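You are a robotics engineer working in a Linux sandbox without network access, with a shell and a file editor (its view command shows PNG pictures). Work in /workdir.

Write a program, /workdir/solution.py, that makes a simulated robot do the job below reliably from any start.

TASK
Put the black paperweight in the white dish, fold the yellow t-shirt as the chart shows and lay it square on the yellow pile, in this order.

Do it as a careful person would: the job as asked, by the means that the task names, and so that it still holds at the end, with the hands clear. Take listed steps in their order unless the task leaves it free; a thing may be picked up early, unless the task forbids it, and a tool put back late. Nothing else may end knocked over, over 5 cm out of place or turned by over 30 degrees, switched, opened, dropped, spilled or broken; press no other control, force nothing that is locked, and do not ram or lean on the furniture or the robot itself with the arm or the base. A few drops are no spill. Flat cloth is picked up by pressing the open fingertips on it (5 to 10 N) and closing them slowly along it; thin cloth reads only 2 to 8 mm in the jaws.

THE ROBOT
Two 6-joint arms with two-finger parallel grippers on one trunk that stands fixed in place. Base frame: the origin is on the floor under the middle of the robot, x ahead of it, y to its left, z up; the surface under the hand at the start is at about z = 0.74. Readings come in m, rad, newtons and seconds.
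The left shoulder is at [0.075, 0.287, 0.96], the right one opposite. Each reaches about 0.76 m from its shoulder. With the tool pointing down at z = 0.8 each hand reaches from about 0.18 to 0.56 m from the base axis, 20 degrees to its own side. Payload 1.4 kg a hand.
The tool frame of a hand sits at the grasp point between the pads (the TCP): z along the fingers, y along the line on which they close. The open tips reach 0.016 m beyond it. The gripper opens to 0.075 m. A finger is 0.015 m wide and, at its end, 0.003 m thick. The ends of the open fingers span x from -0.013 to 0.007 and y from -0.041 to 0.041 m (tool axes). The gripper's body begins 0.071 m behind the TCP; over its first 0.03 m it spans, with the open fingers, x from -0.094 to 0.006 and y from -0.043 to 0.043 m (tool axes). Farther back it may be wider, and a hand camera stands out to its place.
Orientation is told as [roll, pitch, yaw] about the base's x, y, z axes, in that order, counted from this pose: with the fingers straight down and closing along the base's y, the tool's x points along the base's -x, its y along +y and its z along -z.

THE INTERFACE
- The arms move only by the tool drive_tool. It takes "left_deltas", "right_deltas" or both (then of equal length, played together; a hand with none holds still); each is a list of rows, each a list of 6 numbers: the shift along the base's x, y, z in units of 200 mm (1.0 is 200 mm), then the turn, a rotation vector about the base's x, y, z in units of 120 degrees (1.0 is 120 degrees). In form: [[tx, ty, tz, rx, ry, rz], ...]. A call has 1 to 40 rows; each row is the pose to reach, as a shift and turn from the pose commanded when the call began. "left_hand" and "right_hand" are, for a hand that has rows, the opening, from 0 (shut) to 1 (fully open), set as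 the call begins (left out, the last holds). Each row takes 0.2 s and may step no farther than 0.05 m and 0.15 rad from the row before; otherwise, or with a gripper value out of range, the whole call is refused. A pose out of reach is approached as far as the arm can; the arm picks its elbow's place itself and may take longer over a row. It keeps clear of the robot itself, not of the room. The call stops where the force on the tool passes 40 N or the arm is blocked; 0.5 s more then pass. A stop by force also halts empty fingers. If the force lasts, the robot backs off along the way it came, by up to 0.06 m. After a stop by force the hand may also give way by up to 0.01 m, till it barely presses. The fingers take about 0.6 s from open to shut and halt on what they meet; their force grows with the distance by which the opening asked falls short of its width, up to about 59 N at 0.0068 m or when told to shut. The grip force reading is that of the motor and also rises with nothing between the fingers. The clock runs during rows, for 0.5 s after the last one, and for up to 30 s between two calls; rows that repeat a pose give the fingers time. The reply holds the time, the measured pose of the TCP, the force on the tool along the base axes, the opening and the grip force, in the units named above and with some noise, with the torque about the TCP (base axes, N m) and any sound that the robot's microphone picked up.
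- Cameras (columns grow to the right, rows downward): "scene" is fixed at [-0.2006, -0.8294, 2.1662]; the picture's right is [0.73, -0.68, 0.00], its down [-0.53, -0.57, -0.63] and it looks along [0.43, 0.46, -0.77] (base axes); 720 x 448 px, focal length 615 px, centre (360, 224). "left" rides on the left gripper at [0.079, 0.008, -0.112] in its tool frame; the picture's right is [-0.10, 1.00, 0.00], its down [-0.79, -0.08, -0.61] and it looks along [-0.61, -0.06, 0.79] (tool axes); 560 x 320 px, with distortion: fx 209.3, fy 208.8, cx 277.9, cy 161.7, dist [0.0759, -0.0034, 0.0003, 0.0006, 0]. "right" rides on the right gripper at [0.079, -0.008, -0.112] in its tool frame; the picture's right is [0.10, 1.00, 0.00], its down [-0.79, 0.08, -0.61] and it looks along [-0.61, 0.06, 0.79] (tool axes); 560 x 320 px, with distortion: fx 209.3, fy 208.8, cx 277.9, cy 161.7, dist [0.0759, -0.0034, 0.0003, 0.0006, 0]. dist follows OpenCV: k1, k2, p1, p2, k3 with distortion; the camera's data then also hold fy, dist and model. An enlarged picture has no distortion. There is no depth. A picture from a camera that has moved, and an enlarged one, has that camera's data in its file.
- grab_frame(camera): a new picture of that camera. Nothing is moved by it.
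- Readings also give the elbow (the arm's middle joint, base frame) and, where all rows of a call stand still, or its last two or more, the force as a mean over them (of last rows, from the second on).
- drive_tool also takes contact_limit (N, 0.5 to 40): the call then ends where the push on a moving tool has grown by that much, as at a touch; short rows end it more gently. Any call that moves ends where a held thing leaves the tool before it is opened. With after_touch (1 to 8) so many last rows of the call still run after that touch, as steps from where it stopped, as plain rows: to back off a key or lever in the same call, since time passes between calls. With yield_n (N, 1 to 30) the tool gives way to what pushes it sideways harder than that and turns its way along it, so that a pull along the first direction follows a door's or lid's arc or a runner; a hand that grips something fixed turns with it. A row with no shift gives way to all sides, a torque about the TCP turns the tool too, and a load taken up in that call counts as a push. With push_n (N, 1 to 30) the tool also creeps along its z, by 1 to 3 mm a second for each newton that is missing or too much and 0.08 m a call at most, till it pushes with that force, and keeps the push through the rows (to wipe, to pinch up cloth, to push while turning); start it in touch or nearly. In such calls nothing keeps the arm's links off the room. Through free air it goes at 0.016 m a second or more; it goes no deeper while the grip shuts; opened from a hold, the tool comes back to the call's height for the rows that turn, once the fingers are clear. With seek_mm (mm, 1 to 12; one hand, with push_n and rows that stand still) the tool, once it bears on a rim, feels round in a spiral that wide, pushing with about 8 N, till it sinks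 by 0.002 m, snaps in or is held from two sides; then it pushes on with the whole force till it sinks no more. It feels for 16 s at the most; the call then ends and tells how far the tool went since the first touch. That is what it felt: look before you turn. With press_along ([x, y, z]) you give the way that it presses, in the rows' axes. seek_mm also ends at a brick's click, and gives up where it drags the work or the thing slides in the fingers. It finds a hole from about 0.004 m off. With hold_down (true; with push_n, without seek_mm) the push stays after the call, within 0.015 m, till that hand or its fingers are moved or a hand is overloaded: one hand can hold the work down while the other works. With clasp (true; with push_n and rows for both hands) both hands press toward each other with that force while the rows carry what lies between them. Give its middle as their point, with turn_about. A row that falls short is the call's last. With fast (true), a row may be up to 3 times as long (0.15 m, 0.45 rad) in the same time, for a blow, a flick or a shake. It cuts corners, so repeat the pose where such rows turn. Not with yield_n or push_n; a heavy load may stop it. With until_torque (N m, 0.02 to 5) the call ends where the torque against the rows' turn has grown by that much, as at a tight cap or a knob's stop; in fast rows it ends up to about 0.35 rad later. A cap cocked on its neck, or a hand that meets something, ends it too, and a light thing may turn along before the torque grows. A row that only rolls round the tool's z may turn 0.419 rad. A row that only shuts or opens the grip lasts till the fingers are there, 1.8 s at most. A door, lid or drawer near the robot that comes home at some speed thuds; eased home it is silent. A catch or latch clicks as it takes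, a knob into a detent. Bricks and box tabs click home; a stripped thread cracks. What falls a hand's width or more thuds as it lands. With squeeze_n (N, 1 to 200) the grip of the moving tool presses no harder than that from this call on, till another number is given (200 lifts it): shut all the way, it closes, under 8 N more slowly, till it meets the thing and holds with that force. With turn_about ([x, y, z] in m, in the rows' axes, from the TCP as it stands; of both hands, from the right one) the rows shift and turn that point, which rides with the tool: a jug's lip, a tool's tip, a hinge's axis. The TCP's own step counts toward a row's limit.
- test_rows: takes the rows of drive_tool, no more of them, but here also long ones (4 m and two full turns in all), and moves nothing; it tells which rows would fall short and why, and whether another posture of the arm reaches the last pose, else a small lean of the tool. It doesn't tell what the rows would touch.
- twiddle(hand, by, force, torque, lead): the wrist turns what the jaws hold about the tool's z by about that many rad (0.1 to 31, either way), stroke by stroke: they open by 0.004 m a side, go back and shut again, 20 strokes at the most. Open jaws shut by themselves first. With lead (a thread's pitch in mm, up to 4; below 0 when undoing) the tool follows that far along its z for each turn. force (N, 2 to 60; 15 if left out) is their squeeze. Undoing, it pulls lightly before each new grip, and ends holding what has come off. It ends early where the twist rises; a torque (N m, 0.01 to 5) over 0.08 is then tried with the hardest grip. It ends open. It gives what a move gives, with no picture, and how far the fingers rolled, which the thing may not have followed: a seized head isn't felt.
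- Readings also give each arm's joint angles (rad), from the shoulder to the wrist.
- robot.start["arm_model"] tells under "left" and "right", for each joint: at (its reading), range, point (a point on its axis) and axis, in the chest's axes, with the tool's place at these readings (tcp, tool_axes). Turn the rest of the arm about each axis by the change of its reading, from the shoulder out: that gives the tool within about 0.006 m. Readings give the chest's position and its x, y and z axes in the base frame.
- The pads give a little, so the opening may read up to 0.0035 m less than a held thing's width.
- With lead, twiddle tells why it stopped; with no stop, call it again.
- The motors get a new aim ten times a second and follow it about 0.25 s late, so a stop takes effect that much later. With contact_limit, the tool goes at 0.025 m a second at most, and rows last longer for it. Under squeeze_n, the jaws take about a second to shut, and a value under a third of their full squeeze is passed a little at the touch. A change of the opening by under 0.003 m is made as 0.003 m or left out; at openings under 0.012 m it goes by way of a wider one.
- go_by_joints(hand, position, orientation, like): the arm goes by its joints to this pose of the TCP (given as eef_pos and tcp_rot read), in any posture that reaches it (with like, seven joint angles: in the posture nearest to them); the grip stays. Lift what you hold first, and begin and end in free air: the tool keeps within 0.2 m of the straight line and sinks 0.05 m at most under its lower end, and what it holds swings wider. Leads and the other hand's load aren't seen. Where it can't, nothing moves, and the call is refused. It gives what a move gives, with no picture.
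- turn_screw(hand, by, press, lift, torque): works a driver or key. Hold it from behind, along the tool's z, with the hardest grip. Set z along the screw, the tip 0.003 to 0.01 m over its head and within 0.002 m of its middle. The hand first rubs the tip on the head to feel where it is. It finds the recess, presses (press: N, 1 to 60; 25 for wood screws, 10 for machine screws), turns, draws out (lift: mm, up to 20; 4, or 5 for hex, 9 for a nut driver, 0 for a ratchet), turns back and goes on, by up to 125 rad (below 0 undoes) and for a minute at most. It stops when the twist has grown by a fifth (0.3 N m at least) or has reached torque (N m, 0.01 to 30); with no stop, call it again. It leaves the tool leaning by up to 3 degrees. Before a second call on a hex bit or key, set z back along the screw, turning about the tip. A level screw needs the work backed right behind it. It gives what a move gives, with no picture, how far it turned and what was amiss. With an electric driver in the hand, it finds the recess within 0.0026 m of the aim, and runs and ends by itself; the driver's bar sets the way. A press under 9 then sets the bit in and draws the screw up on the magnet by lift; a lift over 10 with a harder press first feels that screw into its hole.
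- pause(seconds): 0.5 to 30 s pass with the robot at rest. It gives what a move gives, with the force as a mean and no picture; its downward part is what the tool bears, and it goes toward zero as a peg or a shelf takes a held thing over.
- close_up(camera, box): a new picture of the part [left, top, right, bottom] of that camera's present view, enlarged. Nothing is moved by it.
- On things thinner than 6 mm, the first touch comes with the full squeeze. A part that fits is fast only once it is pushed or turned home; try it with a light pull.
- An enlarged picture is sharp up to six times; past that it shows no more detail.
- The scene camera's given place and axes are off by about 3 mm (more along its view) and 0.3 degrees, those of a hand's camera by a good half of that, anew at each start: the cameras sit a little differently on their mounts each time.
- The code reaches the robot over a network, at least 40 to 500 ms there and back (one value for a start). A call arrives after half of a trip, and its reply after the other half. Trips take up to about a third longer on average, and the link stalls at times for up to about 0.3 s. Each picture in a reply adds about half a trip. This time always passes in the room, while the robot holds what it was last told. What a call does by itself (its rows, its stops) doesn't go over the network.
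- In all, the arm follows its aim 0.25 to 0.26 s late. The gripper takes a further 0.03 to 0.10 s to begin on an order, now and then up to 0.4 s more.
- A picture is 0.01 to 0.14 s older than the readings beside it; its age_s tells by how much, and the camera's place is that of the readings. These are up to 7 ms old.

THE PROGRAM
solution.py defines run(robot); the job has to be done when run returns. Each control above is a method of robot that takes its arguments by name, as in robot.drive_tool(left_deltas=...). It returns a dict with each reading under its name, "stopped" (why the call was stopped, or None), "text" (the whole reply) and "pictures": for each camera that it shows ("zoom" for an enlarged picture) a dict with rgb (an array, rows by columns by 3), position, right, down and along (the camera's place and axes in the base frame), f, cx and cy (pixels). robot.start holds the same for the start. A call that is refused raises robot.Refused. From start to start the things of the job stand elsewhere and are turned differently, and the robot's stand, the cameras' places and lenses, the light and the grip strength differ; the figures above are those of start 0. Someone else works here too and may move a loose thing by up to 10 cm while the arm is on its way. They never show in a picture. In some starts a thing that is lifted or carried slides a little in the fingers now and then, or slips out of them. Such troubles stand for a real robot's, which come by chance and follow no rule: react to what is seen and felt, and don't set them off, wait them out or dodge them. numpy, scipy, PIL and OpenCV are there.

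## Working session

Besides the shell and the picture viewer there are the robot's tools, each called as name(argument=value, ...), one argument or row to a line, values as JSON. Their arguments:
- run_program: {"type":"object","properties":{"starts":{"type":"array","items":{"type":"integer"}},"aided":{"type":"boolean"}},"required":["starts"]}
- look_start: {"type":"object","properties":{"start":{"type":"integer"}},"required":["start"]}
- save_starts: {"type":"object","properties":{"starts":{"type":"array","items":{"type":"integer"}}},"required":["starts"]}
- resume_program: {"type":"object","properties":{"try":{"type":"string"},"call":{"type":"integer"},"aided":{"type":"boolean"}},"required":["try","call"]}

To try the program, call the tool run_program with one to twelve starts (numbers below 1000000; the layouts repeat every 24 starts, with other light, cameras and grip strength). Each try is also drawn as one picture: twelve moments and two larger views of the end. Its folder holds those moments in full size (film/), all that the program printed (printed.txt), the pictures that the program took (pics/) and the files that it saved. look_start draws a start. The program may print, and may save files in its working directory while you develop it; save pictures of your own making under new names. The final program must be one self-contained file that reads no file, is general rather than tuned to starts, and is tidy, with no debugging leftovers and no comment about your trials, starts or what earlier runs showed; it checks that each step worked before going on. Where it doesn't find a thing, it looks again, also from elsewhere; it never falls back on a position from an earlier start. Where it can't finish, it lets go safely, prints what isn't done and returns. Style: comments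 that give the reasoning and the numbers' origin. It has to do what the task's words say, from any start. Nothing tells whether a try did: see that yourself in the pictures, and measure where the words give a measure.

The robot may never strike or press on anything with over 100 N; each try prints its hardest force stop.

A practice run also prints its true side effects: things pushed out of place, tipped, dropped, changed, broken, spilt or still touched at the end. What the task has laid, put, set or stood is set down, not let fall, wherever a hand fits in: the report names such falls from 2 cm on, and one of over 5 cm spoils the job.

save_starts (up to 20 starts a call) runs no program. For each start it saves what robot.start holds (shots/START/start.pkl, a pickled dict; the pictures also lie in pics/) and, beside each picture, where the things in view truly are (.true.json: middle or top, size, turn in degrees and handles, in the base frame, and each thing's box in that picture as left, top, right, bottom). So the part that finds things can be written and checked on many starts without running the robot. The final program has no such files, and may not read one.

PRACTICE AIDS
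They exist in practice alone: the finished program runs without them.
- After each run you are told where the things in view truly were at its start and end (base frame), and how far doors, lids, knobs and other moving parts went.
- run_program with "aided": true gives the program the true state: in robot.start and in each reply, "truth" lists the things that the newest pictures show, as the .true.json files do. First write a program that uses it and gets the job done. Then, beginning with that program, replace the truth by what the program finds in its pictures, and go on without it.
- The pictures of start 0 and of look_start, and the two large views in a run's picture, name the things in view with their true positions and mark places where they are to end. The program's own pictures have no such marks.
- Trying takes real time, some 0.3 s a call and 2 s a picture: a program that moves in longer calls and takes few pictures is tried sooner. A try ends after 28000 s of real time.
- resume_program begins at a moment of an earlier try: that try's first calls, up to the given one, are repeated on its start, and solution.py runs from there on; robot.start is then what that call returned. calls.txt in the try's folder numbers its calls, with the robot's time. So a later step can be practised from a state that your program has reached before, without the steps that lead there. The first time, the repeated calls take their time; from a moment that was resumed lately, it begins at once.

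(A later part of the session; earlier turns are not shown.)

```bash
cd /workdir/dev; cat see.py
```

```text
def rough_place(shape, view, heights, yaws, middle, reach):
    """Where, within reach of middle, the shape best covers the cloth's edges in this view."""
    points, normals, _ = view.outline(*heights)
    near = np.linalg.norm(points - view.camera()[0], axis=1) < 0.65
    points, normals = points[near], normals[near]
    best, cell = (-1, None), 0.01
    bins = [np.arange(m - reach, m + reach, cell) for m in middle[:2]]
    # Each edge point votes for the places of the shape that would explain it.
    for yaw in yaws:
        axes = np.array([heading(yaw)[:2], heading(yaw + 90)[:2]])
        seen, known = np.nonzero(normals[:, :2] @ (shape.normals[::5] @ axes).T > 0.96)
        votes, xs, ys = np.histogram2d(*(points[seen, :2] - shape.points[::5][known] @ axes).T, bins=bins)
        votes = cv2.GaussianBlur(votes, (0, 0), 1.5)
        i, j = np.unravel_index(votes.argmax(), votes.shape)
        if votes[i, j] > best[0]:
            best = votes[i, j], Frame(xs[i] + cell / 2, ys[j] + cell / 2, yaw)
    return best[1]


def everywhere(u, v):
    return np.isfinite(u)


class Edges:
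    """The cloth's edges in some views, to be measured along straight stretches."""

    def __init__(self, views, heights):
        self.points, self.normals, _ = map(np.concatenate, zip(*(view.outline(*heights) for view in views)))

    def beyond(self, frame, u, v, facing, length=0.04, gate=0.04):
        """How far beyond (u, v) the edge lies that faces this way (degrees from u), or nan."""
        out, along = heading(facing)[:2], heading(facing + 90)[:2]
        local = frame.local(self.points) - (u, v)
        near = (np.abs(local @ along) < length / 2) & (np.abs(local @ out) < gate)
        near &= frame.local(frame.origin + self.normals) @ out > 0.7
        return np.median(local[near] @ out) if near.sum() > 2 else np.nan


# A shirt of the pile, from its middle, as the cameras measure it; the collar points along u.
PILE = Shape([(-0.112, 0.02), (-0.109, 0.06), (-0.103, 0.08), (-0.08, 0.086), (0, 0.089), (0.075, 0.09),
              (0.088, 0.086), (0.096, 0.07), (0.108, 0.052), (0.102, 0.033), (0.098, 0.012)])
OVER_PILE = 0.042
PILE_TOP = TABLE + OVER_PILE
PILE_HEIGHTS = TABLE + 0.01, TABLE + 0.032
DISH_SIZE = 0.1, 0.09
DISH_FLOOR, DISH_RIM = TABLE + 0.004, TABLE + 0.016
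WEIGHT_WIDTH, WEIGHT_HEIGHT = 0.046, 0.024


def find_pile(view, middle, reach):
    pile = rough_place(PILE, view, PILE_HEIGHTS, range(-30, 31, 5), middle, reach)
    pile, share = refit(PILE, pile, [view], everywhere, (0.02, 0.01, 0.006), PILE_HEIGHTS)
    dbg('pile',pile.origin[:2],round(pile.yaw,1),round(share,2))  #D
    return pile if share > 0.5 else None


def plan_view(view, middle, reach, z, cell):
    """The picture as seen from straight above at the height z, with rows along x and
    columns along y, and the place of each of its cells."""
    steps = np.arange(-reach, reach, cell)
    places = np.dstack(np.meshgrid(middle[0] + steps, middle[1] + steps, [z], indexing="ij"))
    return sample(view.rgb, view.pixels(places)), places


def find_dish(view, middle, reach, partly_hidden=False):
    """The middle of the dish's floor, found by the rim: a bright line on four sides."""
    cell = 0.002
    image, places = plan_view(view, middle, reach + 0.07, DISH_RIM, cell)
    white = np.log(image.min(2) + 5)
    # What is left when all that is narrower than 0.018 m is taken away, is no rim.
    lines = np.minimum(cv2.morphologyEx(white, cv2.MORPH_TOPHAT, np.ones((9, 9))), 0.15)
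    x, y = np.meshgrid(*[cell * np.arange(-40, 41)] * 2, indexing="ij")
    coloured = cv2.blur(np.float32(image.min(2) < 0.65 * image.max(2)), (51, 51))
    within = (np.linalg.norm(places[..., :2] - middle[:2], axis=2) < reach) & (coloured < 0.12)
    best = (0, None)
    for yaw in np.radians(np.arange(0, 180, 6)):
        local, sides = (x * np.cos(yaw) + y * np.sin(yaw), y * np.cos(yaw) - x * np.sin(yaw)), []
        for axis, sign in ((0, 1), (0, -1), (1, 1), (1, -1)):
            beyond = sign * local[axis] - DISH_SIZE[axis] / 2
            stretch = np.abs(local[1 - axis]) < DISH_SIZE[1 - axis] / 2 - 0.008
            rim, outside = (stretch * np.exp(-((beyond - at) / wide) ** 2)
                            for at, wide in ((-0.002, 0.002), (0.008, 0.004)))
            sides.append(cv2.filter2D(lines, -1, rim / rim.sum() - outside / outside.sum()))
        # The weaker sides count most: other things give one or two good lines, too.
        weights = [0, 0.45, 0.25, 0.1] if partly_hidden else [0.35, 0.35, 0.2, 0.1]
        score = np.tensordot(weights, np.sort(sides, axis=0), 1) * within
        at = np.unravel_index(score.argmax(), score.shape)
        if score[at] > best[0]:
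            best = score[at], vec(*places[at][:2], DISH_FLOOR)
    dbg('dish',best[1],round(best[0],3))  #D
    # The dish scores 0.08 to 0.12. The chart's lines of text score up to 0.04, and up to
    # 0.055 where a side may be missing.
    return best[1] if best[0] > (0.075 if partly_hidden else 0.047) else None


def find_weight(view, middle, reach, floor):
    """The middle of the paperweight's foot, if it stands at the height floor."""
    cell = 0.002
    image, places = plan_view(view, middle, reach + 0.05, floor + WEIGHT_HEIGHT / 2, cell)
    bright = image.max(2)
    bright[bright == 0] = np.median(bright)  # outside the picture
    bright = bright / (cv2.morphologyEx(bright, cv2.MORPH_CLOSE, np.ones((41, 41))) + 1e-3)
    # It is about a quarter as bright as all that it can stand on. The lower shares part
    # it from a shadow.
    darks = [cv2.morphologyEx(np.uint8(bright <= share), cv2.MORPH_CLOSE, np.ones((3, 3))) for share in (0.42, 0.34, 0.27)]
    best = (0.012, None)
    for contour in chain(*(cv2.findContours(dark, cv2.RETR_EXTERNAL, cv2.CHAIN_APPROX_SIMPLE)[0] for dark in darks)):
        hull = cv2.convexHull(contour)
        (column, row), sides, _ = cv2.minAreaRect(hull)
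        centre = places[0, 0] + cell * vec(row, column, 0)
        # Seen aslant it is longer by its height, and its nearer top looks larger.
        sight = centre - view.camera()[0]
        long = WEIGHT_WIDTH + WEIGHT_HEIGHT * np.linalg.norm(sight[:2] / sight[2])
        misfit = np.abs(cell * np.sort(sides) - (WEIGHT_WIDTH, long)) @ (1, 0.5)
        whole = hull.min() > 0 and hull.max() < len(bright) - 1
        if misfit < best[0] and whole and cv2.contourArea(contour) > 0.7 * cv2.contourArea(hull):
            best = misfit, vec(*(centre - 0.003 * unit(sight))[:2], floor)
    dbg('weight',best[1],round(best[0],4))  #D
    return best[1]
```

```bash
cd /workdir/dev; cat job2.py job3.py
```

```text
# ---------------------------------------------------------------------------- handling cloth

def pinch(hands, grips, inward, opening, tip_over, lag=0.0):
    """Takes the cloth's edge that lies between the fingers. The inner finger stays on the
    cloth while the outer one slides in under the edge, so the hand moves inward by half
    the opening, and by the lag that the cloth's resistance gives it. The jaws tip over by
    so many degrees, as far as the wrist allows, to bring the outer finger down to the
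    table. Returns whether all hands hold cloth."""
    def tipped(hand, grip):
        poses = (Pose(grip.tip, lean(bearing(inward), angle) @ grip.axes) for angle in np.linspace(tip_over, 0, 10))
        return next((pose for pose in poses if hands.arm[hand].reaches(raised(pose, 0.03))), grip)

    grips = hands.come_down({h: tipped(h, grip) for h, grip in grips.items()}, 0.018, opening=opening, tag='low')  #T
    if grips: dbg('roll',[round(float(np.degrees(np.arcsin(g.axes[2,1]))),1) for g in grips.values()])  #D
    # Any faster, a fingertip that meets the bare table gives a knock of 40 N.
    if not grips or hands.move({h: [grip, grip._replace(press=6)] for h, grip in grips.items()}, speed=0.03, tag='press'):  #T
        return False
    for share in 0.5, 1, 1:
        closing = {h: Pose(grip.tip + (share * opening / 2 + lag) * inward, grip.axes, 6) for h, grip in grips.items()}
        stopped = hands.move(closing, opening=(1 - share) * opening, speed=0.05, squeeze_n=30, rest=2 * (share == 1), tag='pinch'*(share==1))  #T
        # Layers that shift between the closing jaws can end a call; the closing goes on.
        if share == 1 and not stopped:
            return all(map(hands.holds, grips))
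    return False


def carry_cloth(hands, waypoints, **options):
    """Takes the cloth through the waypoints, each a pose for every hand that holds it.
    After a stop it goes on from the nearest one."""
    which = list(waypoints[0])
    for _ in range(3):
        stopped = hands.move({hand: [poses[hand] for poses in waypoints] for hand in which}, **options)
        if not all(map(hands.holds, which)):
            raise Trouble("the shirt slipped out of the fingers")
        if stopped in (None, FELL_SHORT):
            return
        ways = [np.linalg.norm(poses[which[0]].tip - hands.goal[which[0]].tip) for poses in waypoints]
        waypoints = waypoints[np.argmin(ways):]
    raise Trouble("an arm was stopped while it carried the shirt")


def let_go(hands, which, by=np.zeros(3), opening=0.025):
    """Opens while moving on by so much, which lays the gripped edge out flat, and rises."""
    hands.shift(which, by, opening=opening, speed=0.06)
    hands.shift(which, 0.06 * UP, speed=0.15)


def wipe(hands, paths, opening, press):
    """Draws the fingertips through the poses, pressing on the cloth."""
    hands.travel({hand: raised(path[0], 0.05) for hand, path in paths.items()}, opening=opening)
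    hands.move({hand: [path[0]] + [pose._replace(press=press) for pose in path] + [path[-1], raised(path[-1], 0.05)]
                for hand, path in paths.items()}, speed=0.08, tag='wiped')  #T


# ---------------------------------------------------------------------------- sides and sleeves in

# At the hem each side is folded in 0.008 m farther than the chart's 0.18 m ask for: that end
# spreads again as it is turned over, and has to stay hidden under the upper half.
HALF_WIDTH = 0.082
# From the middle: the line about which a cuff is mirrored. The cloth slides in by a few
# millimetres as it is drawn, so this is more than half of the chart's 0.18 m.
FOLD_LINE = 0.094
CUFF_TOP, CUFF_FOOT = vec(*HALF_SHIRT[3]), vec(*HALF_SHIRT[2])
ALONG_CUFF = unit(CUFF_FOOT - CUFF_TOP)
INTO_SLEEVE = vec(-ALONG_CUFF[1], ALONG_CUFF[0])
CUFF_ANGLE = bearing(-ALONG_CUFF)
STRIP_HEIGHTS = TABLE + 0.003, TABLE + 0.006
# While the sleeve is held, the fold is a roll.
ROLL_HEIGHTS = TABLE + 0.005, TABLE + 0.014
# Places along the shirt at which its width is measured.
STATIONS = np.array([0.025, 0.07, 0.12, 0.17, 0.22, 0.27, 0.32, 0.37])
# Tilted farther with its tips on the table, a hand brings its camera down to it.
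LOW_TILT = 40


def sleeve_hand(hands, shirt, side):
    """The hand with the shorter way to the farther end of the sleeve's path."""
    ends = [shirt(0.31, side * v) for v in (0.235, -0.03)]
    return min(SIDE, key=lambda hand: max(np.linalg.norm(end - hands.arm[hand].base) for end in ends))


def find_sleeve(hands, hand, shirt, side):
    """The frame of a flat shirt whose sleeve lies where this one does."""
    def sleeve(u, v):
        return (side * v > 0.172) | ((side * v > 0) & (u > 0.35))

    target = shirt(0.3, side * 0.19)
    for distance, turn in (0.27, 0), (0.33, 25), (0.33, -25):
        view = hands.look_at(hand, target, distance, hands.arm[hand].bearing(target) + turn)
        frame, share = refit(FLAT_SHIRT, shirt, [view], sleeve)
        dbg('sleeve',hand,round(share,2),(shirt.local(frame(0.31,side*0.23))-[0.31,side*0.23])*1e3,round(frame.yaw-shirt.yaw,1))  #D
        if share > 0.5:
            return frame
    raise Trouble("a sleeve was not found lying flat")


def cuff_grip(hands, hand, sleeve, side):
    """The place on the cuff (u, v on the left half) and the pose to pinch it. Near the
    cuff's top the pull keeps the shoulder taut; lower down is easier to reach."""
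    for most in LOW_TILT, 47.5:
        for along in np.arange(0.04, 0.09, 0.01):
            place = CUFF_TOP + along * ALONG_CUFF + 0.016 * INTO_SLEEVE
            with suppress(OutOfReach):
                pose = hands.level(hand, sleeve(*place * (1, side), 0.001), sleeve.yaw + side * CUFF_ANGLE, most=most)
                dbg('along',round(along,3),'tilt',np.degrees(np.arccos(min(1,-pose.axes[2,2]))).round())  #D
                return place, touching(pose)
    raise OutOfReach("a cuff is out of reach")


def take_cuff(hands, hand, shirt, side):
    """Pinches the cuff. Returns the place held (u, v on the left half) and where it lay."""
    mirror, opening = vec(1, side), 0.03
    for tip_over in 0, 3, -3, 5:
        sleeve = find_sleeve(hands, hand, shirt, side)
        place, grip = cuff_grip(hands, hand, sleeve, side)
        inward = sleeve(*INTO_SLEEVE * mirror) - sleeve.origin
        if pinch(hands, {hand: grip}, inward, opening, tip_over):
            place = place + INTO_SLEEVE * opening / 2
            return place, shirt.local(sleeve(*place * mirror)) * mirror
        let_go(hands, [hand], opening=opening)
    raise Trouble("a cuff could not be pinched")


def side_edge(edges, frame, side, stations, near=0.11):
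    """How far from the middle the shirt's edge lies at each of the stations along u."""
    return np.array([near + edges.beyond(frame, u, side * near, side * 90, gate=0.07) for u in stations])


def near_hem(edge):
    """An edge's distance from the middle 0.04 m from the hem, or nan. Edges are about
    straight, so a stretch that the fingers hide does not matter."""
    seen = np.isfinite(edge) & (STATIONS < 0.25)
    return np.polyval(np.polyfit(STATIONS[seen], edge[seen], 1), 0.04) if seen.sum() > 1 else np.nan


def roll_at_hem(view, shirt, side, other):
    """How far out the rolling fold is. The other side's edge is known to lie at other,
    and tells how far the shirt has slid."""
    roll = side_edge(Edges([view], ROLL_HEIGHTS), shirt, side, STATIONS)
    far = side_edge(Edges([view], SHIRT_HEIGHTS if other > 0.15 else STRIP_HEIGHTS), shirt, -side, STATIONS, other)
    dbg('watch',view.arm.name,(roll*1e3).round(),(far*1e3).round()[:5],round(other*1e3),'hem',round(1e3*Edges([view],SHIRT_HEIGHTS).beyond(shirt,0,side*0.03,180),0))  #D
    return near_hem(roll) + np.nan_to_num(near_hem(far) - other)


def fold_side(hands, shirt, side, other):
    """Draws the sleeve over to its mirror image about the fold's line; the side follows.
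    Before it is let go, the other hand watches the hem's end come in to the line."""
    hand, mirror = sleeve_hand(hands, shirt, side), vec(1, side)
    watcher = LEFT if hand == RIGHT else RIGHT
    hands.park(watcher)
    place, start = take_cuff(hands, hand, shirt, side)
    radius = place[1] - FOLD_LINE
    # The bend takes up 0.005 m. The hem's end is left too wide, as it can only be drawn in.
    end = vec(place[0] + 0.004 * (side < 0), FOLD_LINE - radius + 0.005)
    # The tips stay over the layers, of which the second sleeve has more under it.
    landing = 0.016 if side < 0 else 0.02

    def pose(place, height, share=1):
        tip, yaw = shirt(*place * mirror, height), shirt.yaw + side * CUFF_ANGLE * (1 - 2 * share)
        with suppress(OutOfReach):
            return {hand: touching(hands.level(hand, tip, yaw))}
        return {hand: touching(hands.leaning(hand, tip, tool_axes(yaw, 30)))}

    # A low arc peels the side over; a high one would lift the body and drag it along.
    arc = (0.1, 0.13, 0.4), (0.3, 0.25, 0.8), (0.5, 0.29, 1), (0.7, 0.22, 1), (0.9, 0.08, 1), (1, 0, 1)
    path = [pose(start + share * (end - start), arch * radius + rise * landing, share) for share, arch, rise in arc]
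    carry_cloth(hands, path, speed=0.12, tag='over')  #T
    # The watcher keeps clear of the robot's stand, and on its own side of the other arm.
    outward = vec(1, SIDE[watcher], 1)
    post = np.maximum(shirt(0.08, SIDE[watcher] * 0.15, 0.16) * outward, (0.27, 0.02, 0)) * outward
    hands.travel({watcher: hands.leaning(watcher, post, tool_axes(shirt.yaw - SIDE[watcher] * 90, 5))},
                 opening=FULL_OPENING, rest=2)
    # A step toward the collar swings the fold, and draws its end in by up to twice as much.
    # Beyond 0.036 m it would only drag the shirt. With the fold hidden, 0.012 m is a fair mean.
    drawn = 0.0
    for _ in range(6):
        view = hands.look(watcher)
        excess = np.nan_to_num(roll_at_hem(view, shirt, side, other) - HALF_WIDTH, nan=2 * (0.012 - drawn))
        dbg('excess',round(excess*1e3,1)); hands.draw('w',view,shirt)  #D
        if excess < 0.006 or drawn > 0.036:
            break
        step = np.clip(excess / 3, 0.003, 0.012)
        drawn += step
        # Lifted off the body, the side does not rub on it.
        hop = [pose(end + (share * step, 0.006), landing + 0.022) for share in (0, 1)]
        end[0] += step
        carry_cloth(hands, hop + [pose(end, landing)], speed=0.08, rest=1, tag='more')  #T
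    hands.park(watcher)
    let_go(hands, [hand], 0.035 * (shirt(*INTO_SLEEVE * (-1, side)) - shirt.origin))
    hands.park(RIGHT)


def view_of(hands, frame, u, v=0.0):
    """A view of all the shirt's length, from over (u, v). The picture ends just left of
    what the camera aims at, so it aims to the left."""
    return hands.look_at(LEFT, frame(u, v) + (0, 0.04, 0), 0.38, (frame.yaw + 90) % 180 - 180, -12)


NECK = HALF_SHIRT[-1][0]
WIDE_GATES = 0.05, 0.03, 0.015, 0.006, 0.004


def collar(u, v):
    return (np.abs(v) < 0.07) & (u > 0.4)


def locate_shirt(hands, shirt):
    """The flat shirt, which may have been moved since it was last seen."""
    for v in 0, 0.06, -0.06:
        view = view_of(hands, shirt, 0.22, v)
        seen = rough_place(FLAT_SHIRT, view, SHIRT_HEIGHTS, shirt.yaw + np.arange(-24, 25, 4), shirt.origin, 0.15)
        seen, share = refit(FLAT_SHIRT, seen, [view], everywhere)
        dbg('flat',shirt.local(seen.origin)*1e3,round(seen.yaw-shirt.yaw,1),round(share,2))  #D
        if share > 0.35:
            # The survey saw it from many sides, and is the better measure of an unmoved shirt.
            moved = max(np.linalg.norm(seen(u, 0) - shirt(u, 0)) for u in (0, NECK)) > 0.008
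            return seen if moved else shirt
    raise Trouble("the shirt was not found lying flat")


def fold_sides(hands, shirt):
    shirt = locate_shirt(hands, shirt)
    fold_side(hands, shirt, -1, HALF_SHIRT[0][1])
    views = [view_of(hands, shirt, 0.22, v) for v in (-0.04, 0.1)]
    shirt, _ = refit(FLAT_SHIRT, shirt, views, lambda u, v: v > -0.04)
    edge = side_edge(Edges(views[:1], STRIP_HEIGHTS), shirt, -1, STATIONS)
    dbg('right edge',(edge*1e3).round(),0); hands.draw('a',views[0],shirt)  #D
    # Still out, it would lie 0.167 m from the middle.
    if np.mean(edge > 0.14) > 0.5:
        raise Trouble("the first side did not stay folded in")
    # From the other side, where the watcher is, the roll's foot shows 0.006 m farther in.
    fold_side(hands, shirt, 1, np.nan_to_num(near_hem(edge), nan=0.088) - 0.006)
    return shirt


def locate_strip(hands, strip):
    """The frame of the shirt with both sides in, along the middle between them from the
    hem on, and how far to the left of that the neck lies."""
    views = []
    for v in 0, -0.04, 0.04:
        views.append(view_of(hands, strip, 0.22, v))
        top, share = refit(FLAT_SHIRT, strip, views, collar, WIDE_GATES)
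        edges = Edges(views, STRIP_HEIGHTS)
        left, right = (side_edge(edges, strip, side, STATIONS) for side in (1, -1))
        seen = np.isfinite(left + right)
        hem = -edges.beyond(strip, 0, 0, 180, length=0.1)
        if np.isnan(hem) and share > 0.5:
            hem = strip.local(top(NECK, 0))[0] - NECK
        dbg('strip',(left*1e3).round(),(right*1e3).round(),((left+right)*1e3).round(),round(share,2),round(hem,3))  #D
        # With a side still out it would be 0.25 m wide.
        if seen.sum() > 3 and np.isfinite(hem) and np.nanmedian(left + right) < 0.22:
            slope, middle = np.polyfit(STATIONS[seen], (left - right)[seen] / 2, 1)
            strip = Frame(*strip(hem, middle)[:2], strip.yaw + np.degrees(slope))
            dbg('neck',strip.local(top(0.434,0))*1e3); hands.draw('b',views[-1],strip)  #D
            return strip, strip.local(top(NECK, 0))[1] * (share > 0.5)
    raise Trouble("the shirt was not found with its sides folded in")


# ---------------------------------------------------------------------------- hem up to collar

# Nearer than this to the robot's stand, the wrists do not fit in over the hem.
HEM_PLACE = 0.235
# The hands lean apart on the hem. At this tilt their bodies clear each other by 0.02 m
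# with the fingertips so far from the middle.
HEM_TILT, LEAST_SPREAD = 26, 0.066
# Where the fold lies, from the middle of a folded shirt toward its neck.
FOLD = PILE.corners[0, 0]


def make_room_at_hem(hands, strip):
    """Slides the shirt forward by its neck till the hem is clear of the robot's stand.
    Returns what locate_strip finds then."""
    for _ in range(4):
        strip, neck = locate_strip(hands, strip)
        way = HEM_PLACE - strip.origin[0]
        if way < 0.006:
            return strip, neck
        # The soft arm and the cloth's slack take up 0.008 m.
        end = strip(0.418 + way, 0, 0.002)
        pose = touching(hands.level(LEFT, end, (hands.arm[LEFT].bearing(end) + strip.yaw) / 2))
        wipe(hands, {LEFT: [Pose(pose.tip - (way + 0.008) * strip.u, pose.axes), pose]}, FULL_OPENING, 4)
        strip = Frame(*strip(way, 0)[:2], strip.yaw)
    raise Trouble("the hem is too near the robot to be taken")


def side_by_side(frame, u, height, spread, lead, pull):
    """The fingertips of both hands on an edge that they pull this way (along u, up). The
    left hand is ahead by lead, the right one behind by as much."""
    lead = lead * unit(vec(*pull))
    return {hand: frame(u + side * lead[0], spread[hand], height + side * lead[1]) for hand, side in SIDE.items()}


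def hem_poses(hands, frame, u, height, spread, lead=0.0):
    # On its way over, the hem points away from about 0.17 m up the shirt.
    tips = side_by_side(frame, u, height, spread, lead, (u - 0.17, height))
    return {hand: hands.leaning(hand, tips[hand], tool_axes(frame.yaw - side * 90, HEM_TILT)) for hand, side in SIDE.items()}


def take_hem(hands, strip, opening):
    """Pinches the hem near both corners, each hand going by what its own camera sees.
    Returns the lead that keeps both sides equally taut, or None."""
    hands.travel(hem_poses(hands, strip, 0.03, 0.1, {h: side * LEAST_SPREAD for h, side in SIDE.items()}),
                 opening=FULL_OPENING, rest=2)
    grips, hem = {}, {}
    for hand, side in SIDE.items():
        edges = Edges([hands.look(hand)], STRIP_HEIGHTS)
        hem[hand] = -np.nan_to_num(edges.beyond(strip, 0, side * 0.055, 180, gate=0.03))
        corner = HALF_WIDTH + np.nan_to_num(edges.beyond(strip, 0.03, side * HALF_WIDTH, side * 90, gate=0.03))
        dbg('hem',hand,round(hem[hand],3),round(corner,3))  #D
        # A finger's width in from the corner, the pinch holds the folded-in side as well.
        place = strip(hem[hand] + opening / 2, side * max(corner - 0.014, LEAST_SPREAD), 0.004)
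        grips[hand] = touching(hands.level(hand, place, strip.yaw - side * 90, HEM_TILT))
    # The four layers are about 0.005 m thick: 8 degrees across the opening.
    return (hem[RIGHT] - hem[LEFT]) / 2 if pinch(hands, grips, strip.u, opening, tip_over=8) else None


def fold_hem(hands, strip):
    opening = 0.032
    for _ in range(3):
        strip, neck = make_room_at_hem(hands, strip)
        hands.shirt(); hands.mark('strip',strip)  #D
        lead = take_hem(hands, strip, opening)
        if lead is not None:
            break
        let_go(hands, SIDE, -0.02 * strip.u, opening)
        hands.park(RIGHT)
    else:
        raise Trouble("the hem could not be pinched")

    # Pinching gathers the hem; 0.005 m more a side keeps it from sagging.
    spread = {hand: strip.local(hands.where(hand).tip)[1] + side * 0.005 for hand, side in SIDE.items()}
    dbg('lead',round(lead,4),'neck',round(neck,4))  #D

    def carry(frame, waypoints):
        poses = [hem_poses(hands, frame, u, height, spread, lead) for u, height in waypoints]
        carry_cloth(hands, poses, speed=0.12, rest=1, tag='hem')  #T

    # Lifting the hem draws the shirt nearer, which brings the collar into reach.
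    under = 0.26 - strip.origin[0]
    carry(strip, [(opening, 0.03), (under, 0.12), (under, 0.19)])
    strip = Frame(*strip(under + 0.312 - NECK, 0)[:2], strip.yaw)
    for waypoints in [(0.22, 0.187), (0.3, 0.14)], [(0.36, 0.085)]:
        carry(strip, waypoints)
        views = [hands.look(hand) for hand in SIDE]
        seen, share = refit(FLAT_SHIRT, strip, views, collar)
        dbg('collar',strip.local(seen(NECK,0))*1e3,round(seen.yaw-strip.yaw,1),round(share,2))  #D
        if share > 0.4:
            strip = Frame(*(seen(NECK, 0) - NECK * strip.u - neck * strip.v)[:2], strip.yaw)
    # The held place stops short of the neck by the gripped length, which unrolls as it is let go.
    carry(strip, [(NECK - 0.044, 0.036)])
    let_go(hands, SIDE, 0.035 * strip.u)
    hands.shirt()  #D
    hands.park(RIGHT)
    return locate_package(hands, Frame(*strip(0.215 - FOLD, 0)[:2], strip.yaw))
```

```bash
cd /workdir/dev; cat job4.py job5.py dbg.py head.txt
```

```text
# ---------------------------------------------------------------------------- over, onto the pile

PACKAGE_HEIGHTS = TABLE + 0.008, TABLE + 0.016


def locate_package(hands, package):
    """The frame of the shirt with its hem up, which has the outline of those on the pile."""
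    stations = np.arange(-0.08, 0.08, 0.04)
    for v in 0, -0.03, 0.03:
        view = view_of(hands, package, 0, v)
        seen = rough_place(PILE, view, PACKAGE_HEIGHTS, package.yaw + np.arange(-35, 36, 5), package.origin, 0.1)
        seen, share = refit(PILE, seen, [view], everywhere, (0.02, 0.012, 0.008), PACKAGE_HEIGHTS)
        # The fit clings to one side of a shirt that is wider or narrower than the outline.
        edges = Edges([view], PACKAGE_HEIGHTS)
        fold = edges.beyond(seen, FOLD, 0, 180, length=0.12, gate=0.025)
        left, right = (side_edge(edges, seen, side, stations) for side in (1, -1))
        both = np.isfinite(left + right)
        dbg('package',(left*1e3).round(),(right*1e3).round(),'fold',(np.array([edges.beyond(seen,FOLD,w,180,gate=0.025) for w in (-0.055,0,0.055)])*1e3).round(),round(share,2),round(seen.yaw,1)); hands.top('pk',[view],seen,u=(-0.15,0.15),v=(-0.13,0.13),z=0.012,marks=[PILE.corners])  #D
        if share > 0.45 and np.isfinite(fold) and both.sum() > 2:
            slope, middle = np.polyfit(stations[both], (left - right)[both] / 2, 1)
            return Frame(*seen(-fold, middle)[:2], seen.yaw + np.degrees(slope))
    raise Trouble("the shirt was not found with its hem folded up")


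def view_of_pile(hands, pile):
    return hands.look_at(RIGHT, pile(0, -0.02, 0.035), 0.39, pile.yaw + 90, -12)


def locate_pile(hands, near):
    """The pile, from straight above. If it is not near there any more, it is sought."""
    for pile in chain([near], piles(right_side(hands))):
        for _ in range(3):
            pile, before = find_pile(view_of_pile(hands, pile), pile.origin, 0.13), pile
            if pile is None:
                break
            if np.linalg.norm(pile.origin - before.origin) < 0.02:
                return pile
    raise Trouble("the pile was not found")


def turn_left_to_make(package, pile):
    """How far the shirt has to be turned clockwise to lie the other way than the pile."""
    return (package.yaw - pile.yaw - 90) % 360 - 90


def spin(hands, package, pile):
    """Turns the folded shirt half round on the table, under the left hand's open fingertips.
    Tipped over from there toward the robot, it lies the same way as the pile."""
    # Its corners sweep a circle that has to clear the pile and the table's edge. It ends
    # nearer, where the wrists can bend back over its far end.
    spot = vec(0.39, max(0.02, pile.origin[1] + 0.27), TABLE + 0.005)
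    end = spot - (0.04, 0, 0)
    for _ in range(3):
        start, turn = package(0, 0, 0.005), turn_left_to_make(package, pile)
        # The cloth lags the fingers by about 7 degrees.
        turn += 7 * np.sign(turn)
        middle = (hands.arm[LEFT].bearing(start) + hands.arm[LEFT].bearing(end)) / 2
        places = list(np.linspace(start, spot, 4)) + [spot, spot, end]
        path = [hands.leaning(LEFT, place, tool_axes(middle + (0.5 - share) * turn))
                for place, share in zip(places, np.linspace(0, 1, 7))]
        wipe(hands, {LEFT: path}, FULL_OPENING, 3)
        package = locate_package(hands, Frame(*end[:2], pile.yaw + 180))
        if abs(turn_left_to_make(package, pile)) < 12 and np.linalg.norm(package.origin - end) < 0.03:
            return package
    raise Trouble("the folded shirt could not be turned round")


# Heading and tilt of each hand on the fold. The left one has far to reach to the pile.
FOLD_GRIP = {LEFT: (-90, 35), RIGHT: (72, 25)}
# Its more slanting fingers hold more of the cloth's length free, so it leads (along, up).
FOLD_LEAD = vec(0.0075, 0.002)


def near_stand(x):
    """The lean (degrees) that keeps a wrist ahead of the robot's stand with the tips at x."""
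    return np.clip((0.24 - x) * 500, 0, 22)


def fold_poses(hands, frame, u, height, spread, pull, toe):
    """Both hands on the fold, which they pull this way (along u, up), with their tips
    swung inward by toe (degrees). To reach farther both lean about the fold itself."""
    # Any other turn twists the cloth, so only a far pile gets a twist, or a nearer place.
    for twist, nearer in (0, 0), (10, 0), (20, 0), (10, 0.02), (10, 0.04), (20, 0.06):
        tips = side_by_side(frame, u - nearer, height, spread, FOLD_LEAD, pull)
        turns = {LEFT: lean(frame.yaw - 90, toe + twist),
                 RIGHT: rotation(-np.radians(twist) * UP) @ lean(frame.yaw + 90, toe)}
        for more in np.arange(-near_stand(tips[LEFT][0]), 76, 2.5):
            poses = {hand: Pose(tips[hand], lean(frame.yaw, more) @ turns[hand] @ tool_axes(frame.yaw + yaw, tilt))
                     for hand, (yaw, tilt) in FOLD_GRIP.items()}
            if all(hands.arm[hand].reaches(pose) for hand, pose in poses.items()):
                if twist: dbg('twist',twist,nearer,more)  #D
                return poses
    raise OutOfReach("the pile is out of reach")


def take_fold(hands, package):
    """Pinches the fold with both hands. Returns a frame on it that points away from the collar."""
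    opening = 0.056
    # All the layers read 0.006 m or more. With less, a folded-in side may swing out.
    for least in 0.0058, 0.005, 0:
        edge = Frame(*package(FOLD, 0)[:2], (package.yaw % 360) - 180)
        # The outer finger comes down 0.016 m clear of the fold. On top of it, it would take
        # less of the lower half than the other hand does, and that half would hang askew.
        places = {hand: edge(0.016 - opening / 2, side * 0.07, 0.003) for hand, side in SIDE.items()}
        grips = {hand: touching(hands.level(hand, places[hand], edge.yaw + yaw, tilt))
                 for hand, (yaw, tilt) in FOLD_GRIP.items()}
        hands.travel({hand: raised(grip, 0.08) for hand, grip in grips.items()}, opening=opening)
        # The folded shirt is about 0.016 m thick: 18 degrees across the opening.
        if pinch(hands, grips, -edge.u, opening, tip_over=18, lag=0.012) and min(map(hands.opening, SIDE)) > least:
            return edge
        let_go(hands, SIDE, 0.02 * edge.u, opening)
        hands.park(RIGHT)
        package = locate_package(hands, package)
    raise Trouble("the fold could not be pinched")


# The fold's ways, up from the table and down onto the pile: along, up and toe. Hanging, the
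# folded-in sides flare out toward their free ends, and fingers toed inward hold them together.
# It hangs 0.205 m long. The collar comes down just past the pile's end and is drawn onto it
# as the fold swings back round it, which keeps both halves stretched.
WAY_UP = (-0.05, 0.06, 5), (-0.09, 0.15, 10), (-0.1, OVER_PILE + 0.215, 10)
WAY_DOWN = np.array([(0.13, 0.215, 10), (0.13, 0.195, 10), (0.09, 0.18, 10), (0.04, 0.145, 10), (-0.01, 0.1, 7),
                     (-0.05, 0.055, 3), (-0.083, 0.028, 0)]) + (0, OVER_PILE, 0)


def forward_drift(pile):
    """The soft arms lay the shirt the farther forward, the farther they reach ahead and to
    the right. The shares are measured, from the middle of their reach."""
    return np.clip((pile.origin[:2] - (0.35, -0.28)) @ (0.05, -0.12), -0.01, 0.01)


def turn_onto_pile(hands, package, pile):
    """Lifts the shirt by its fold, and lays it on the pile from the collar on."""
    edge = take_fold(hands, package)
    # Pinching gathers the fold; 0.004 m more a side keeps it from sagging.
    spread = {hand: edge.local(hands.where(hand).tip)[1] + side * 0.004 for hand, side in SIDE.items()}

    def poses(frame, waypoints, plumb):
        return [fold_poses(hands, frame, u, height, spread, (u - plumb, height), toe) for u, height, toe in waypoints]

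    carry_cloth(hands, poses(edge, WAY_UP, WAY_UP[-1][0]), speed=0.12, rest=1, tag='carry')  #T
    hands.own(edge)  #D
    # The gripped length unrolls over the last 0.02 m, as the fingers open.
    way = np.array([*WAY_DOWN, WAY_DOWN[-1] - (0.02, 0, 0)]) - (forward_drift(pile), 0, 0)
    over, *down, open_at = poses(pile, way, way[0, 0])
    carry_cloth(hands, [over], speed=0.15, rest=1, tag='carry')  #T
    hands.own(pile)  #D
    carry_cloth(hands, down, speed=0.1, rest=1, tag='carry')  #T
    hands.own(pile)  #D
    hands.move(open_at, speed=0.06, opening=0.04)
    hands.shift(SIDE, 0.06 * UP, speed=0.15)


# The middle of the print on a shirt that lies square on the pile.
PRINT = vec(-0.012, 0)


def print_offset(view, pile):
    """How far (u, v) the top shirt's print lies from its place; 0 if none is seen."""
    u, v = np.meshgrid(np.arange(-0.095, 0.08, 0.002), np.arange(-0.08, 0.081, 0.002), indexing="ij")
    printed = sample(view.yellow, view.pixels(pile(u[..., None], v[..., None], OVER_PILE + 0.028))) < YELLOW
    labels = cv2.connectedComponents(cv2.morphologyEx(np.uint8(printed), cv2.MORPH_OPEN, np.ones((3, 3))))[1]
    largest = labels == 1 + np.argmax(np.bincount(labels.ravel(), minlength=2)[1:])
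    # The print covers over a quarter of this field.
    return vec(u[largest].mean(), v[largest].mean()) - PRINT if largest.mean() > 0.14 else np.zeros(2)


def centre_top_half(hands, pile):
    """Slides the upper half under the fingertips till its print is in place."""
    for _ in range(2):
        view = view_of_pile(hands, pile)
        offset = print_offset(view, pile)
        # Backward it does not slide: the collar hangs over the pile's end then.
        offset[0] = min(offset[0], 0)
        dbg('print',offset*1e3); hands.top('pile0',[view],pile,u=(-0.15,0.15),v=(-0.13,0.13),z=0.06,marks=[PILE.corners])  #D
        if (np.abs(offset) < (0.01, 0.008)).all():
            break
        # It swings about the fold or rolls it, and follows the fingers by about half their way.
        places = [pile(*(0.01, 0) + share * offset, OVER_PILE + 0.016) for share in (1, -0.7)]
        wipe(hands, {RIGHT: [hands.leaning(RIGHT, place, tool_axes(pile.yaw + 70)) for place in places]}, FULL_OPENING, 2)
        hands.verdict('nudged')  #D


PILE_STATIONS = np.arange(-0.08, 0.081, 0.02)
TOP_SHIRT_HEIGHTS = PILE_TOP, PILE_TOP + 0.012


def past_sides(hands, pile):
    """For each side, how far the cloth reaches past the pile at each of the stations."""
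    # Shut, the fingers hide only the neck.
    view = hands.look_at(RIGHT, pile(0, 0, OVER_PILE), 0.39, pile.yaw, -17, opening=0)
    edges = Edges([view], TOP_SHIRT_HEIGHTS)
    past = {side: np.array([edges.beyond(pile, u, side * 0.09, side * 90, 0.02, 0.07) for u in PILE_STATIONS])
            for side in (1, -1)}
    dbg('over',(past[1]*1e3).round(),(past[-1]*1e3).round()); hands.top('pile',[view],pile,u=(-0.15,0.15),v=(-0.13,0.13),z=0.06,marks=[PILE.corners])  #D
    if min(np.isfinite(values).sum() for values in past.values()) < 3:
        raise Trouble("the shirt was not seen on the pile")
    return past


def tuck_in(hands, pile, side, u):
    """Pushes what sticks out at this side in, with the flat of the shut fingers. They rise
    under it as they near the pile, and pass 0.007 m over the pile's own top."""
    way = (0.135, -0.004), (0.103, -0.003), (0.095, 0.006), (0.078, 0.007), (0.11, 0.012), (0.11, 0.06)
    path = [hands.leaning(RIGHT, pile(u, side * v, OVER_PILE + height), tool_axes(pile.yaw)) for v, height in way]
    hands.travel({RIGHT: raised(path[0], 0.04)}, opening=0)
    hands.move({RIGHT: path}, speed=0.06, tag='tuck')  #T
    hands.verdict('tucked'); hands.things()  #D


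def square_up(hands, pile):
    """Tidies the shirt on the pile. Returns how far it then reaches past the pile's outline."""
    centre_top_half(hands, pile)
    past = past_sides(hands, pile)
    for side in 1, -1:
        for _ in range(2):
            # The chart lets nothing stick out over 0.01 m.
            if np.nanmax(past[side]) < 0.009:
                break
            tuck_in(hands, pile, side, PILE_STATIONS[np.nanargmax(past[side])])
            past = past_sides(hands, pile)
    view = view_of_pile(hands, pile)
    edges = Edges([view], TOP_SHIRT_HEIGHTS)
    ends = [edges.beyond(pile, u, v, facing) for u, facing in ((FOLD, 180), (0.106, 0)) for v in (-0.05, 0, 0.05)]
    dbg('ends',(np.array(ends)*1e3).round(),'print',print_offset(view,pile)*1e3); hands.top('pile2',[view],pile,u=(-0.15,0.15),v=(-0.13,0.13),z=0.06,marks=[PILE.corners])  #D
    return np.nanmax(np.r_[past[1], past[-1], ends])


def lay_on_pile(hands, package, pile):
    package = spin(hands, package, pile)
    hands.park(LEFT)
    pile = locate_pile(hands, pile)
    hands.mark('pile',pile); hands.mark('spun',package)  #D
    turn_onto_pile(hands, package, pile)
    hands.verdict('laid'); hands.mark('laid',pile)  #D
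    hands.park(LEFT)
    past = square_up(hands, pile)
    hands.park(RIGHT); hands.verdict('end'); hands.side_cam(pile); hands.snap('laid',half=0.15)  #D
    # The chart allows 0.017 m, and the measure errs by up to 0.003 m.
    if past > 0.02:
        raise Trouble(f"the shirt reaches {past:.3f} m past the pile's edge")


# ---------------------------------------------------------------------------- the job

def withdraw(hands):
    """Sets down whatever is still held and takes both hands clear, as far as they will go."""
    for hand in SIDE:
        hands.take_stock(hand)
        hands.start_from_reading(hand)
    for step in hands.set_down, lambda: hands.park(RIGHT), lambda: hands.park(LEFT):
        with suppress(Trouble, hands.robot.Refused):
            step()


def run(robot):
    hands = Hands(robot)
    hands = Dbg(robot)  #D
    to_do = ["paperweight into the dish", "sides and sleeves in", "hem up to the collar", "shirt square on the pile"]
    try:
        shirt = survey(hands)
        pile = put_weight_in_dish(hands)
        hands.things(); hands.mark('pile',pile); hands.mark('shirt',shirt)  #D
        del to_do[0]
        shirt = fold_sides(hands, shirt)
        hands.mark('sides',shirt)  #D
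        del to_do[0]
        package = fold_hem(hands, shirt)
        hands.mark('pack',package)  #D
        del to_do[0]
        lay_on_pile(hands, package, pile)
        print("The paperweight is in the dish, and the shirt lies folded on the pile.")
    except (Trouble, robot.Refused) as trouble:
        import traceback; hands.say('CRASH',traceback.format_exc())  #D
        print(f"Stopped: {trouble}. Not done: {'; '.join(to_do)}.")
    withdraw(hands)

# ---- development helpers
import time, json, pickle
np.set_printoptions(precision=4, suppress=True, linewidth=190)
KEYS = __KEYS__
CAL = __CAL__
LOG=open('log.txt','a')
def dbg(*a): print('   ',*[np.round(x,3 if np.nanmax(np.abs(x),initial=0)<1.5 else 0) if isinstance(x,np.ndarray) else x for x in a],file=LOG,flush=True)
class Dbg(Hands):
    def __init__(s, robot):
        if CAL: robot.start.setdefault('arm_model',CAL['model']); robot.start.setdefault('chest position',[0,0,0.96])
        super().__init__(robot); s.n=0; s.pics=True; s.t0=time.time(); s.scene=robot.start.get('pictures',{}).get('scene'); s.tr={}; s.note(robot.start)
        p=np.r_[robot.start['left_eef_pos'],robot.start['right_eef_pos']]
        s.start=min(KEYS,key=lambda k:np.linalg.norm(p-KEYS[k]))
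        if CAL:
            s.start=CAL['start']; s.scene=None; json.dump(CAL,open('cal.json','w'))
            for h in SIDE:
                s.arm[h].error=np.array(CAL['error'][h]); p=np.array(s.state[h+'_eef_pos']); r=list(s.state[h+'_tcp_rot'])
                s.start_from_reading(h)
                s.call('go_by_joints',hand=h,position=p.tolist(),orientation=r,like=list(s.state[h+'_joint angles']))
            s.n=0
    def note(s,r):
        for o in r.get('truth',[]):
            if o['name']=='folded yellow t-shirt' and o['centre'][2]<0.76: continue
            s.tr[o['name']]=o
    def say(s,*a): print(*a,file=LOG,flush=True)
    def call(s, control, **kw):
        r=super().call(control,**kw); s.n+=1; s.note(r)
        if r.get('stopped'): s.say(f'   !![{s.n}] STOP',str(r['stopped'])[:200])
        for l in r['text'].split('\n'):
            if 'reach' in l or 'sound' in l or 'hear' in l or 'left the' in l: s.say(f'   !![{s.n}]',l[:260])
        return r
    def move(s, paths, tag='', **kw):
        r=super().move(paths,**kw)
        far=any(np.linalg.norm(s.where(h).tip-s.goal[h].tip)>0.016 for h in paths)
        if tag or far: s.say(f"[{s.n}] {tag or 'FAR':6} t={s.state['time']:.0f} w={time.time()-s.t0:.0f} "+' | '.join(f"{h[0]} {s.where(h).tip.round(3)} e={((s.where(h).tip-s.goal[h].tip)*1e3).round().astype(int)} {np.degrees(np.linalg.norm(turn_between(s.where(h).axes,s.goal[h].axes))):.0f}d F={np.round(s.state[h+'_wrist_force']).astype(int)} o={s.opening(h)*1e3:.1f}" for h in paths))
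        return r
    def look(s,h):
        pic=s.call('grab_frame',camera=h)['pictures'][h]; a=(pic,s.angles(h),*s.reading(h))
        pickle.dump(dict(pic={k:(np.array(v) if hasattr(v,'shape') else v) for k,v in dict(pic).items()},q=a[1],tcp=a[2],tool=a[3],h=h,error=s.arm[h].error,truth=dict(s.tr),model=s.robot.start['arm_model'][h]),open(f'{s.n:03d}_{h}.pkl','wb'))
        return View(pic,s.arm[h],*a[1:])
    def surveyed(s,S,n):
        json.dump(dict(model=s.robot.start['arm_model'],error={h:s.arm[h].error.tolist() for h in SIDE},S=[*S.origin[:2],S.yaw]),open('cal.json','w'))
        if 'yellow t-shirt' in s.tr: T=s.true_shirt(); s.say('shirt',np.r_[(S.origin-T.origin)[:2]*1e3,S.yaw-T.yaw].round(1),n)
    def things(s):
        if s.tr: s.say('    T',*[np.round(s.tr[n]['centre'],3) if n in s.tr else None for n in ('black paperweight','white dish','folded yellow t-shirt')])
    def shirt(s):
        if not s.robot.start.get('truth'): return
        s.call('grab_frame',camera='scene'); t=s.tr['yellow t-shirt']
        s.say('    TS neck',np.round(t['neck'],3),'own',np.round(t['own_corners'],3)[:,:2].tolist(),'top',t['top_z'])
    def side_cam(s,Q):
        s.aim_at=Q(0,0,0.07); s.travel({LEFT:s.leaning(LEFT,Q(0.0,0.2,0.11),tool_axes(-92,62))},opening=0.075)
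    def snap(s,name,h=LEFT,half=0.17):
        tip,tool=s.where(h)[:2]; c=tip+tool@vec(0.082,0.008*SIDE[h],-0.128); d=tool.T@(s.aim_at-c); sg=SIDE[h]
        R=np.array([[-0.10*sg,1,0],[-0.79,-0.08*sg,-0.61],[-0.61,-0.06*sg,0.79]]); d=R@d; u,v,w=278+209*d[0]/d[2],162+209*d[1]/d[2],209*half/d[2]
        s.save(name,s.call('close_up',camera=h,box=[int(max(0,u-w)),int(max(0,v-w*4/7)),int(min(560,u+w)),int(min(320,v+w*4/7))])['pictures']['zoom']['rgb'][::-1,::-1])
    def verdict(s,name=''):
        if not s.robot.start.get('truth'): return
        s.call('grab_frame',camera='scene'); t=s.tr['yellow t-shirt']; p=s.tr['folded yellow t-shirt']; Q=Frame(*p['centre'][:2],p['yaw']+90)
        c=Q.local(np.array(t['corners']))*1e3; c=c[np.argsort(np.arctan2(c[:,1],c[:,0]))]
        s.say('VERDICT',name,'corners',c.round().astype(int).tolist(),'neck',(Q.local(t['neck'])*1e3).round(),'own',(Q.local(np.array(t['own_corners']))*1e3).round().astype(int).tolist(),'top',round((t['top_z']-0.782)*1e3))
    def own(b,F,tag=''):
        if not b.robot.start.get('truth'): return
        b.call('grab_frame',camera='scene'); t=b.tr['yellow t-shirt']; o=np.array(t['own_corners'][:2]+[t['neck']])
        c=(b.where(LEFT).tip+b.where(RIGHT).tip)/2; L=np.c_[F.local(o)-F.local(c),o[:,2]-TABLE]; k=(F.local(np.array(t['corners']))-F.local(c))[:,1]
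        b.say('OWN',tag,round((c[2]-TABLE)*1e3),(L*1e3).round().astype(int).tolist(),'v',round(k.max()*1e3),round(k.min()*1e3))
    def mark(s,name,F):
        s.say(f'MARK {name} call {s.n}'); c=json.load(open('cal.json')); c[name]=[*F.origin[:2],F.yaw]; json.dump(c,open('cal.json','w'))
    def zoom(s, p, half=0.15):
        if s.scene is None: s.scene = s.call('grab_frame',camera='scene')['pictures']['scene']
        c = s.scene
        d = np.array(p)-c['position']; z = d@c['along']
        u = c['cx']+c['f']*(d@c['right'])/z; v = c['cy']+c['f']*(d@c['down'])/z; w = c['f']*half/z
        try: s.save('z',s.call('close_up', camera='scene', box=[int(max(0,u-w*1.3)), int(max(0,v-w)), int(min(720,u+w*1.3)), int(min(448,v+w))])['pictures']['zoom']['rgb'])
        except Exception as e: s.say('zoom',e)
    def tips(s,h,name=None):
        p=s.call('close_up',camera=h,box=[170,60,390,200])['pictures']['zoom']
        if name: s.save(name,p['rgb'])
    def save(s,name,rgb): cv2.imwrite(f'{s.n:03d}_{name}.png',np.clip(rgb*min(2.5,max(1,215/np.percentile(rgb,97))),0,255).astype(np.uint8)[...,::-1])
    def true_shirt(s):
        c=np.array(s.tr['yellow t-shirt']['own_corners']); o=(c[0]+c[1])/2; return Frame(o[0],o[1],bearing((c[2]+c[3])/2-o))
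    def draw(s,name,w,S): s.top(name,[w],S,marks=[[(0,0.091),(0.43,0.091),(0.43,-0.091),(0,-0.091)]],u=(-0.03,0.47),v=(-0.125,0.125))
    def top(s,name,views,F,u=(-0.05,0.5),v=(-0.28,0.28),z=0.005,marks=()):
        U,W=np.meshgrid(np.arange(u[1],u[0],-0.001),np.arange(v[1],v[0],-0.001),indexing='ij')
        P=F.origin+U[...,None]*F.u+W[...,None]*F.v+z*UP; out=[]
        for w in views:
            im=np.clip(sample(w.rgb,w.pixels(P)),0,255).astype(np.uint8)
            for m in marks: cv2.polylines(im,[np.array([((v[1]-b)*1e3,(u[1]-a)*1e3) for a,b in m]).round().astype(np.int32)],True,(200,0,0),1)
            out.append(im)
        s.save(name,np.hstack(out))
"""Puts the paperweight in the dish, folds the t-shirt and lays it on the pile.

The arms are soft and read a few degrees off, so the program first fits each arm's
errors to the flat shirt's outline, and from then on moves true fingertip poses.
Then, as the chart shows:

1. The right hand takes the paperweight off the pile and sets it in the dish.
2. One hand draws each sleeve over, while the other watches the side come in.
3. Both hands bring the hem up to the collar.
4. The shirt is turned half round on the table, lifted by its fold and laid over onto
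   the pile, where what sticks out is pushed in.

Each step begins with a fresh look, which also checks the step before it.
Lengths are in m, forces in N, and angles in degrees unless a joint's.
"""
```

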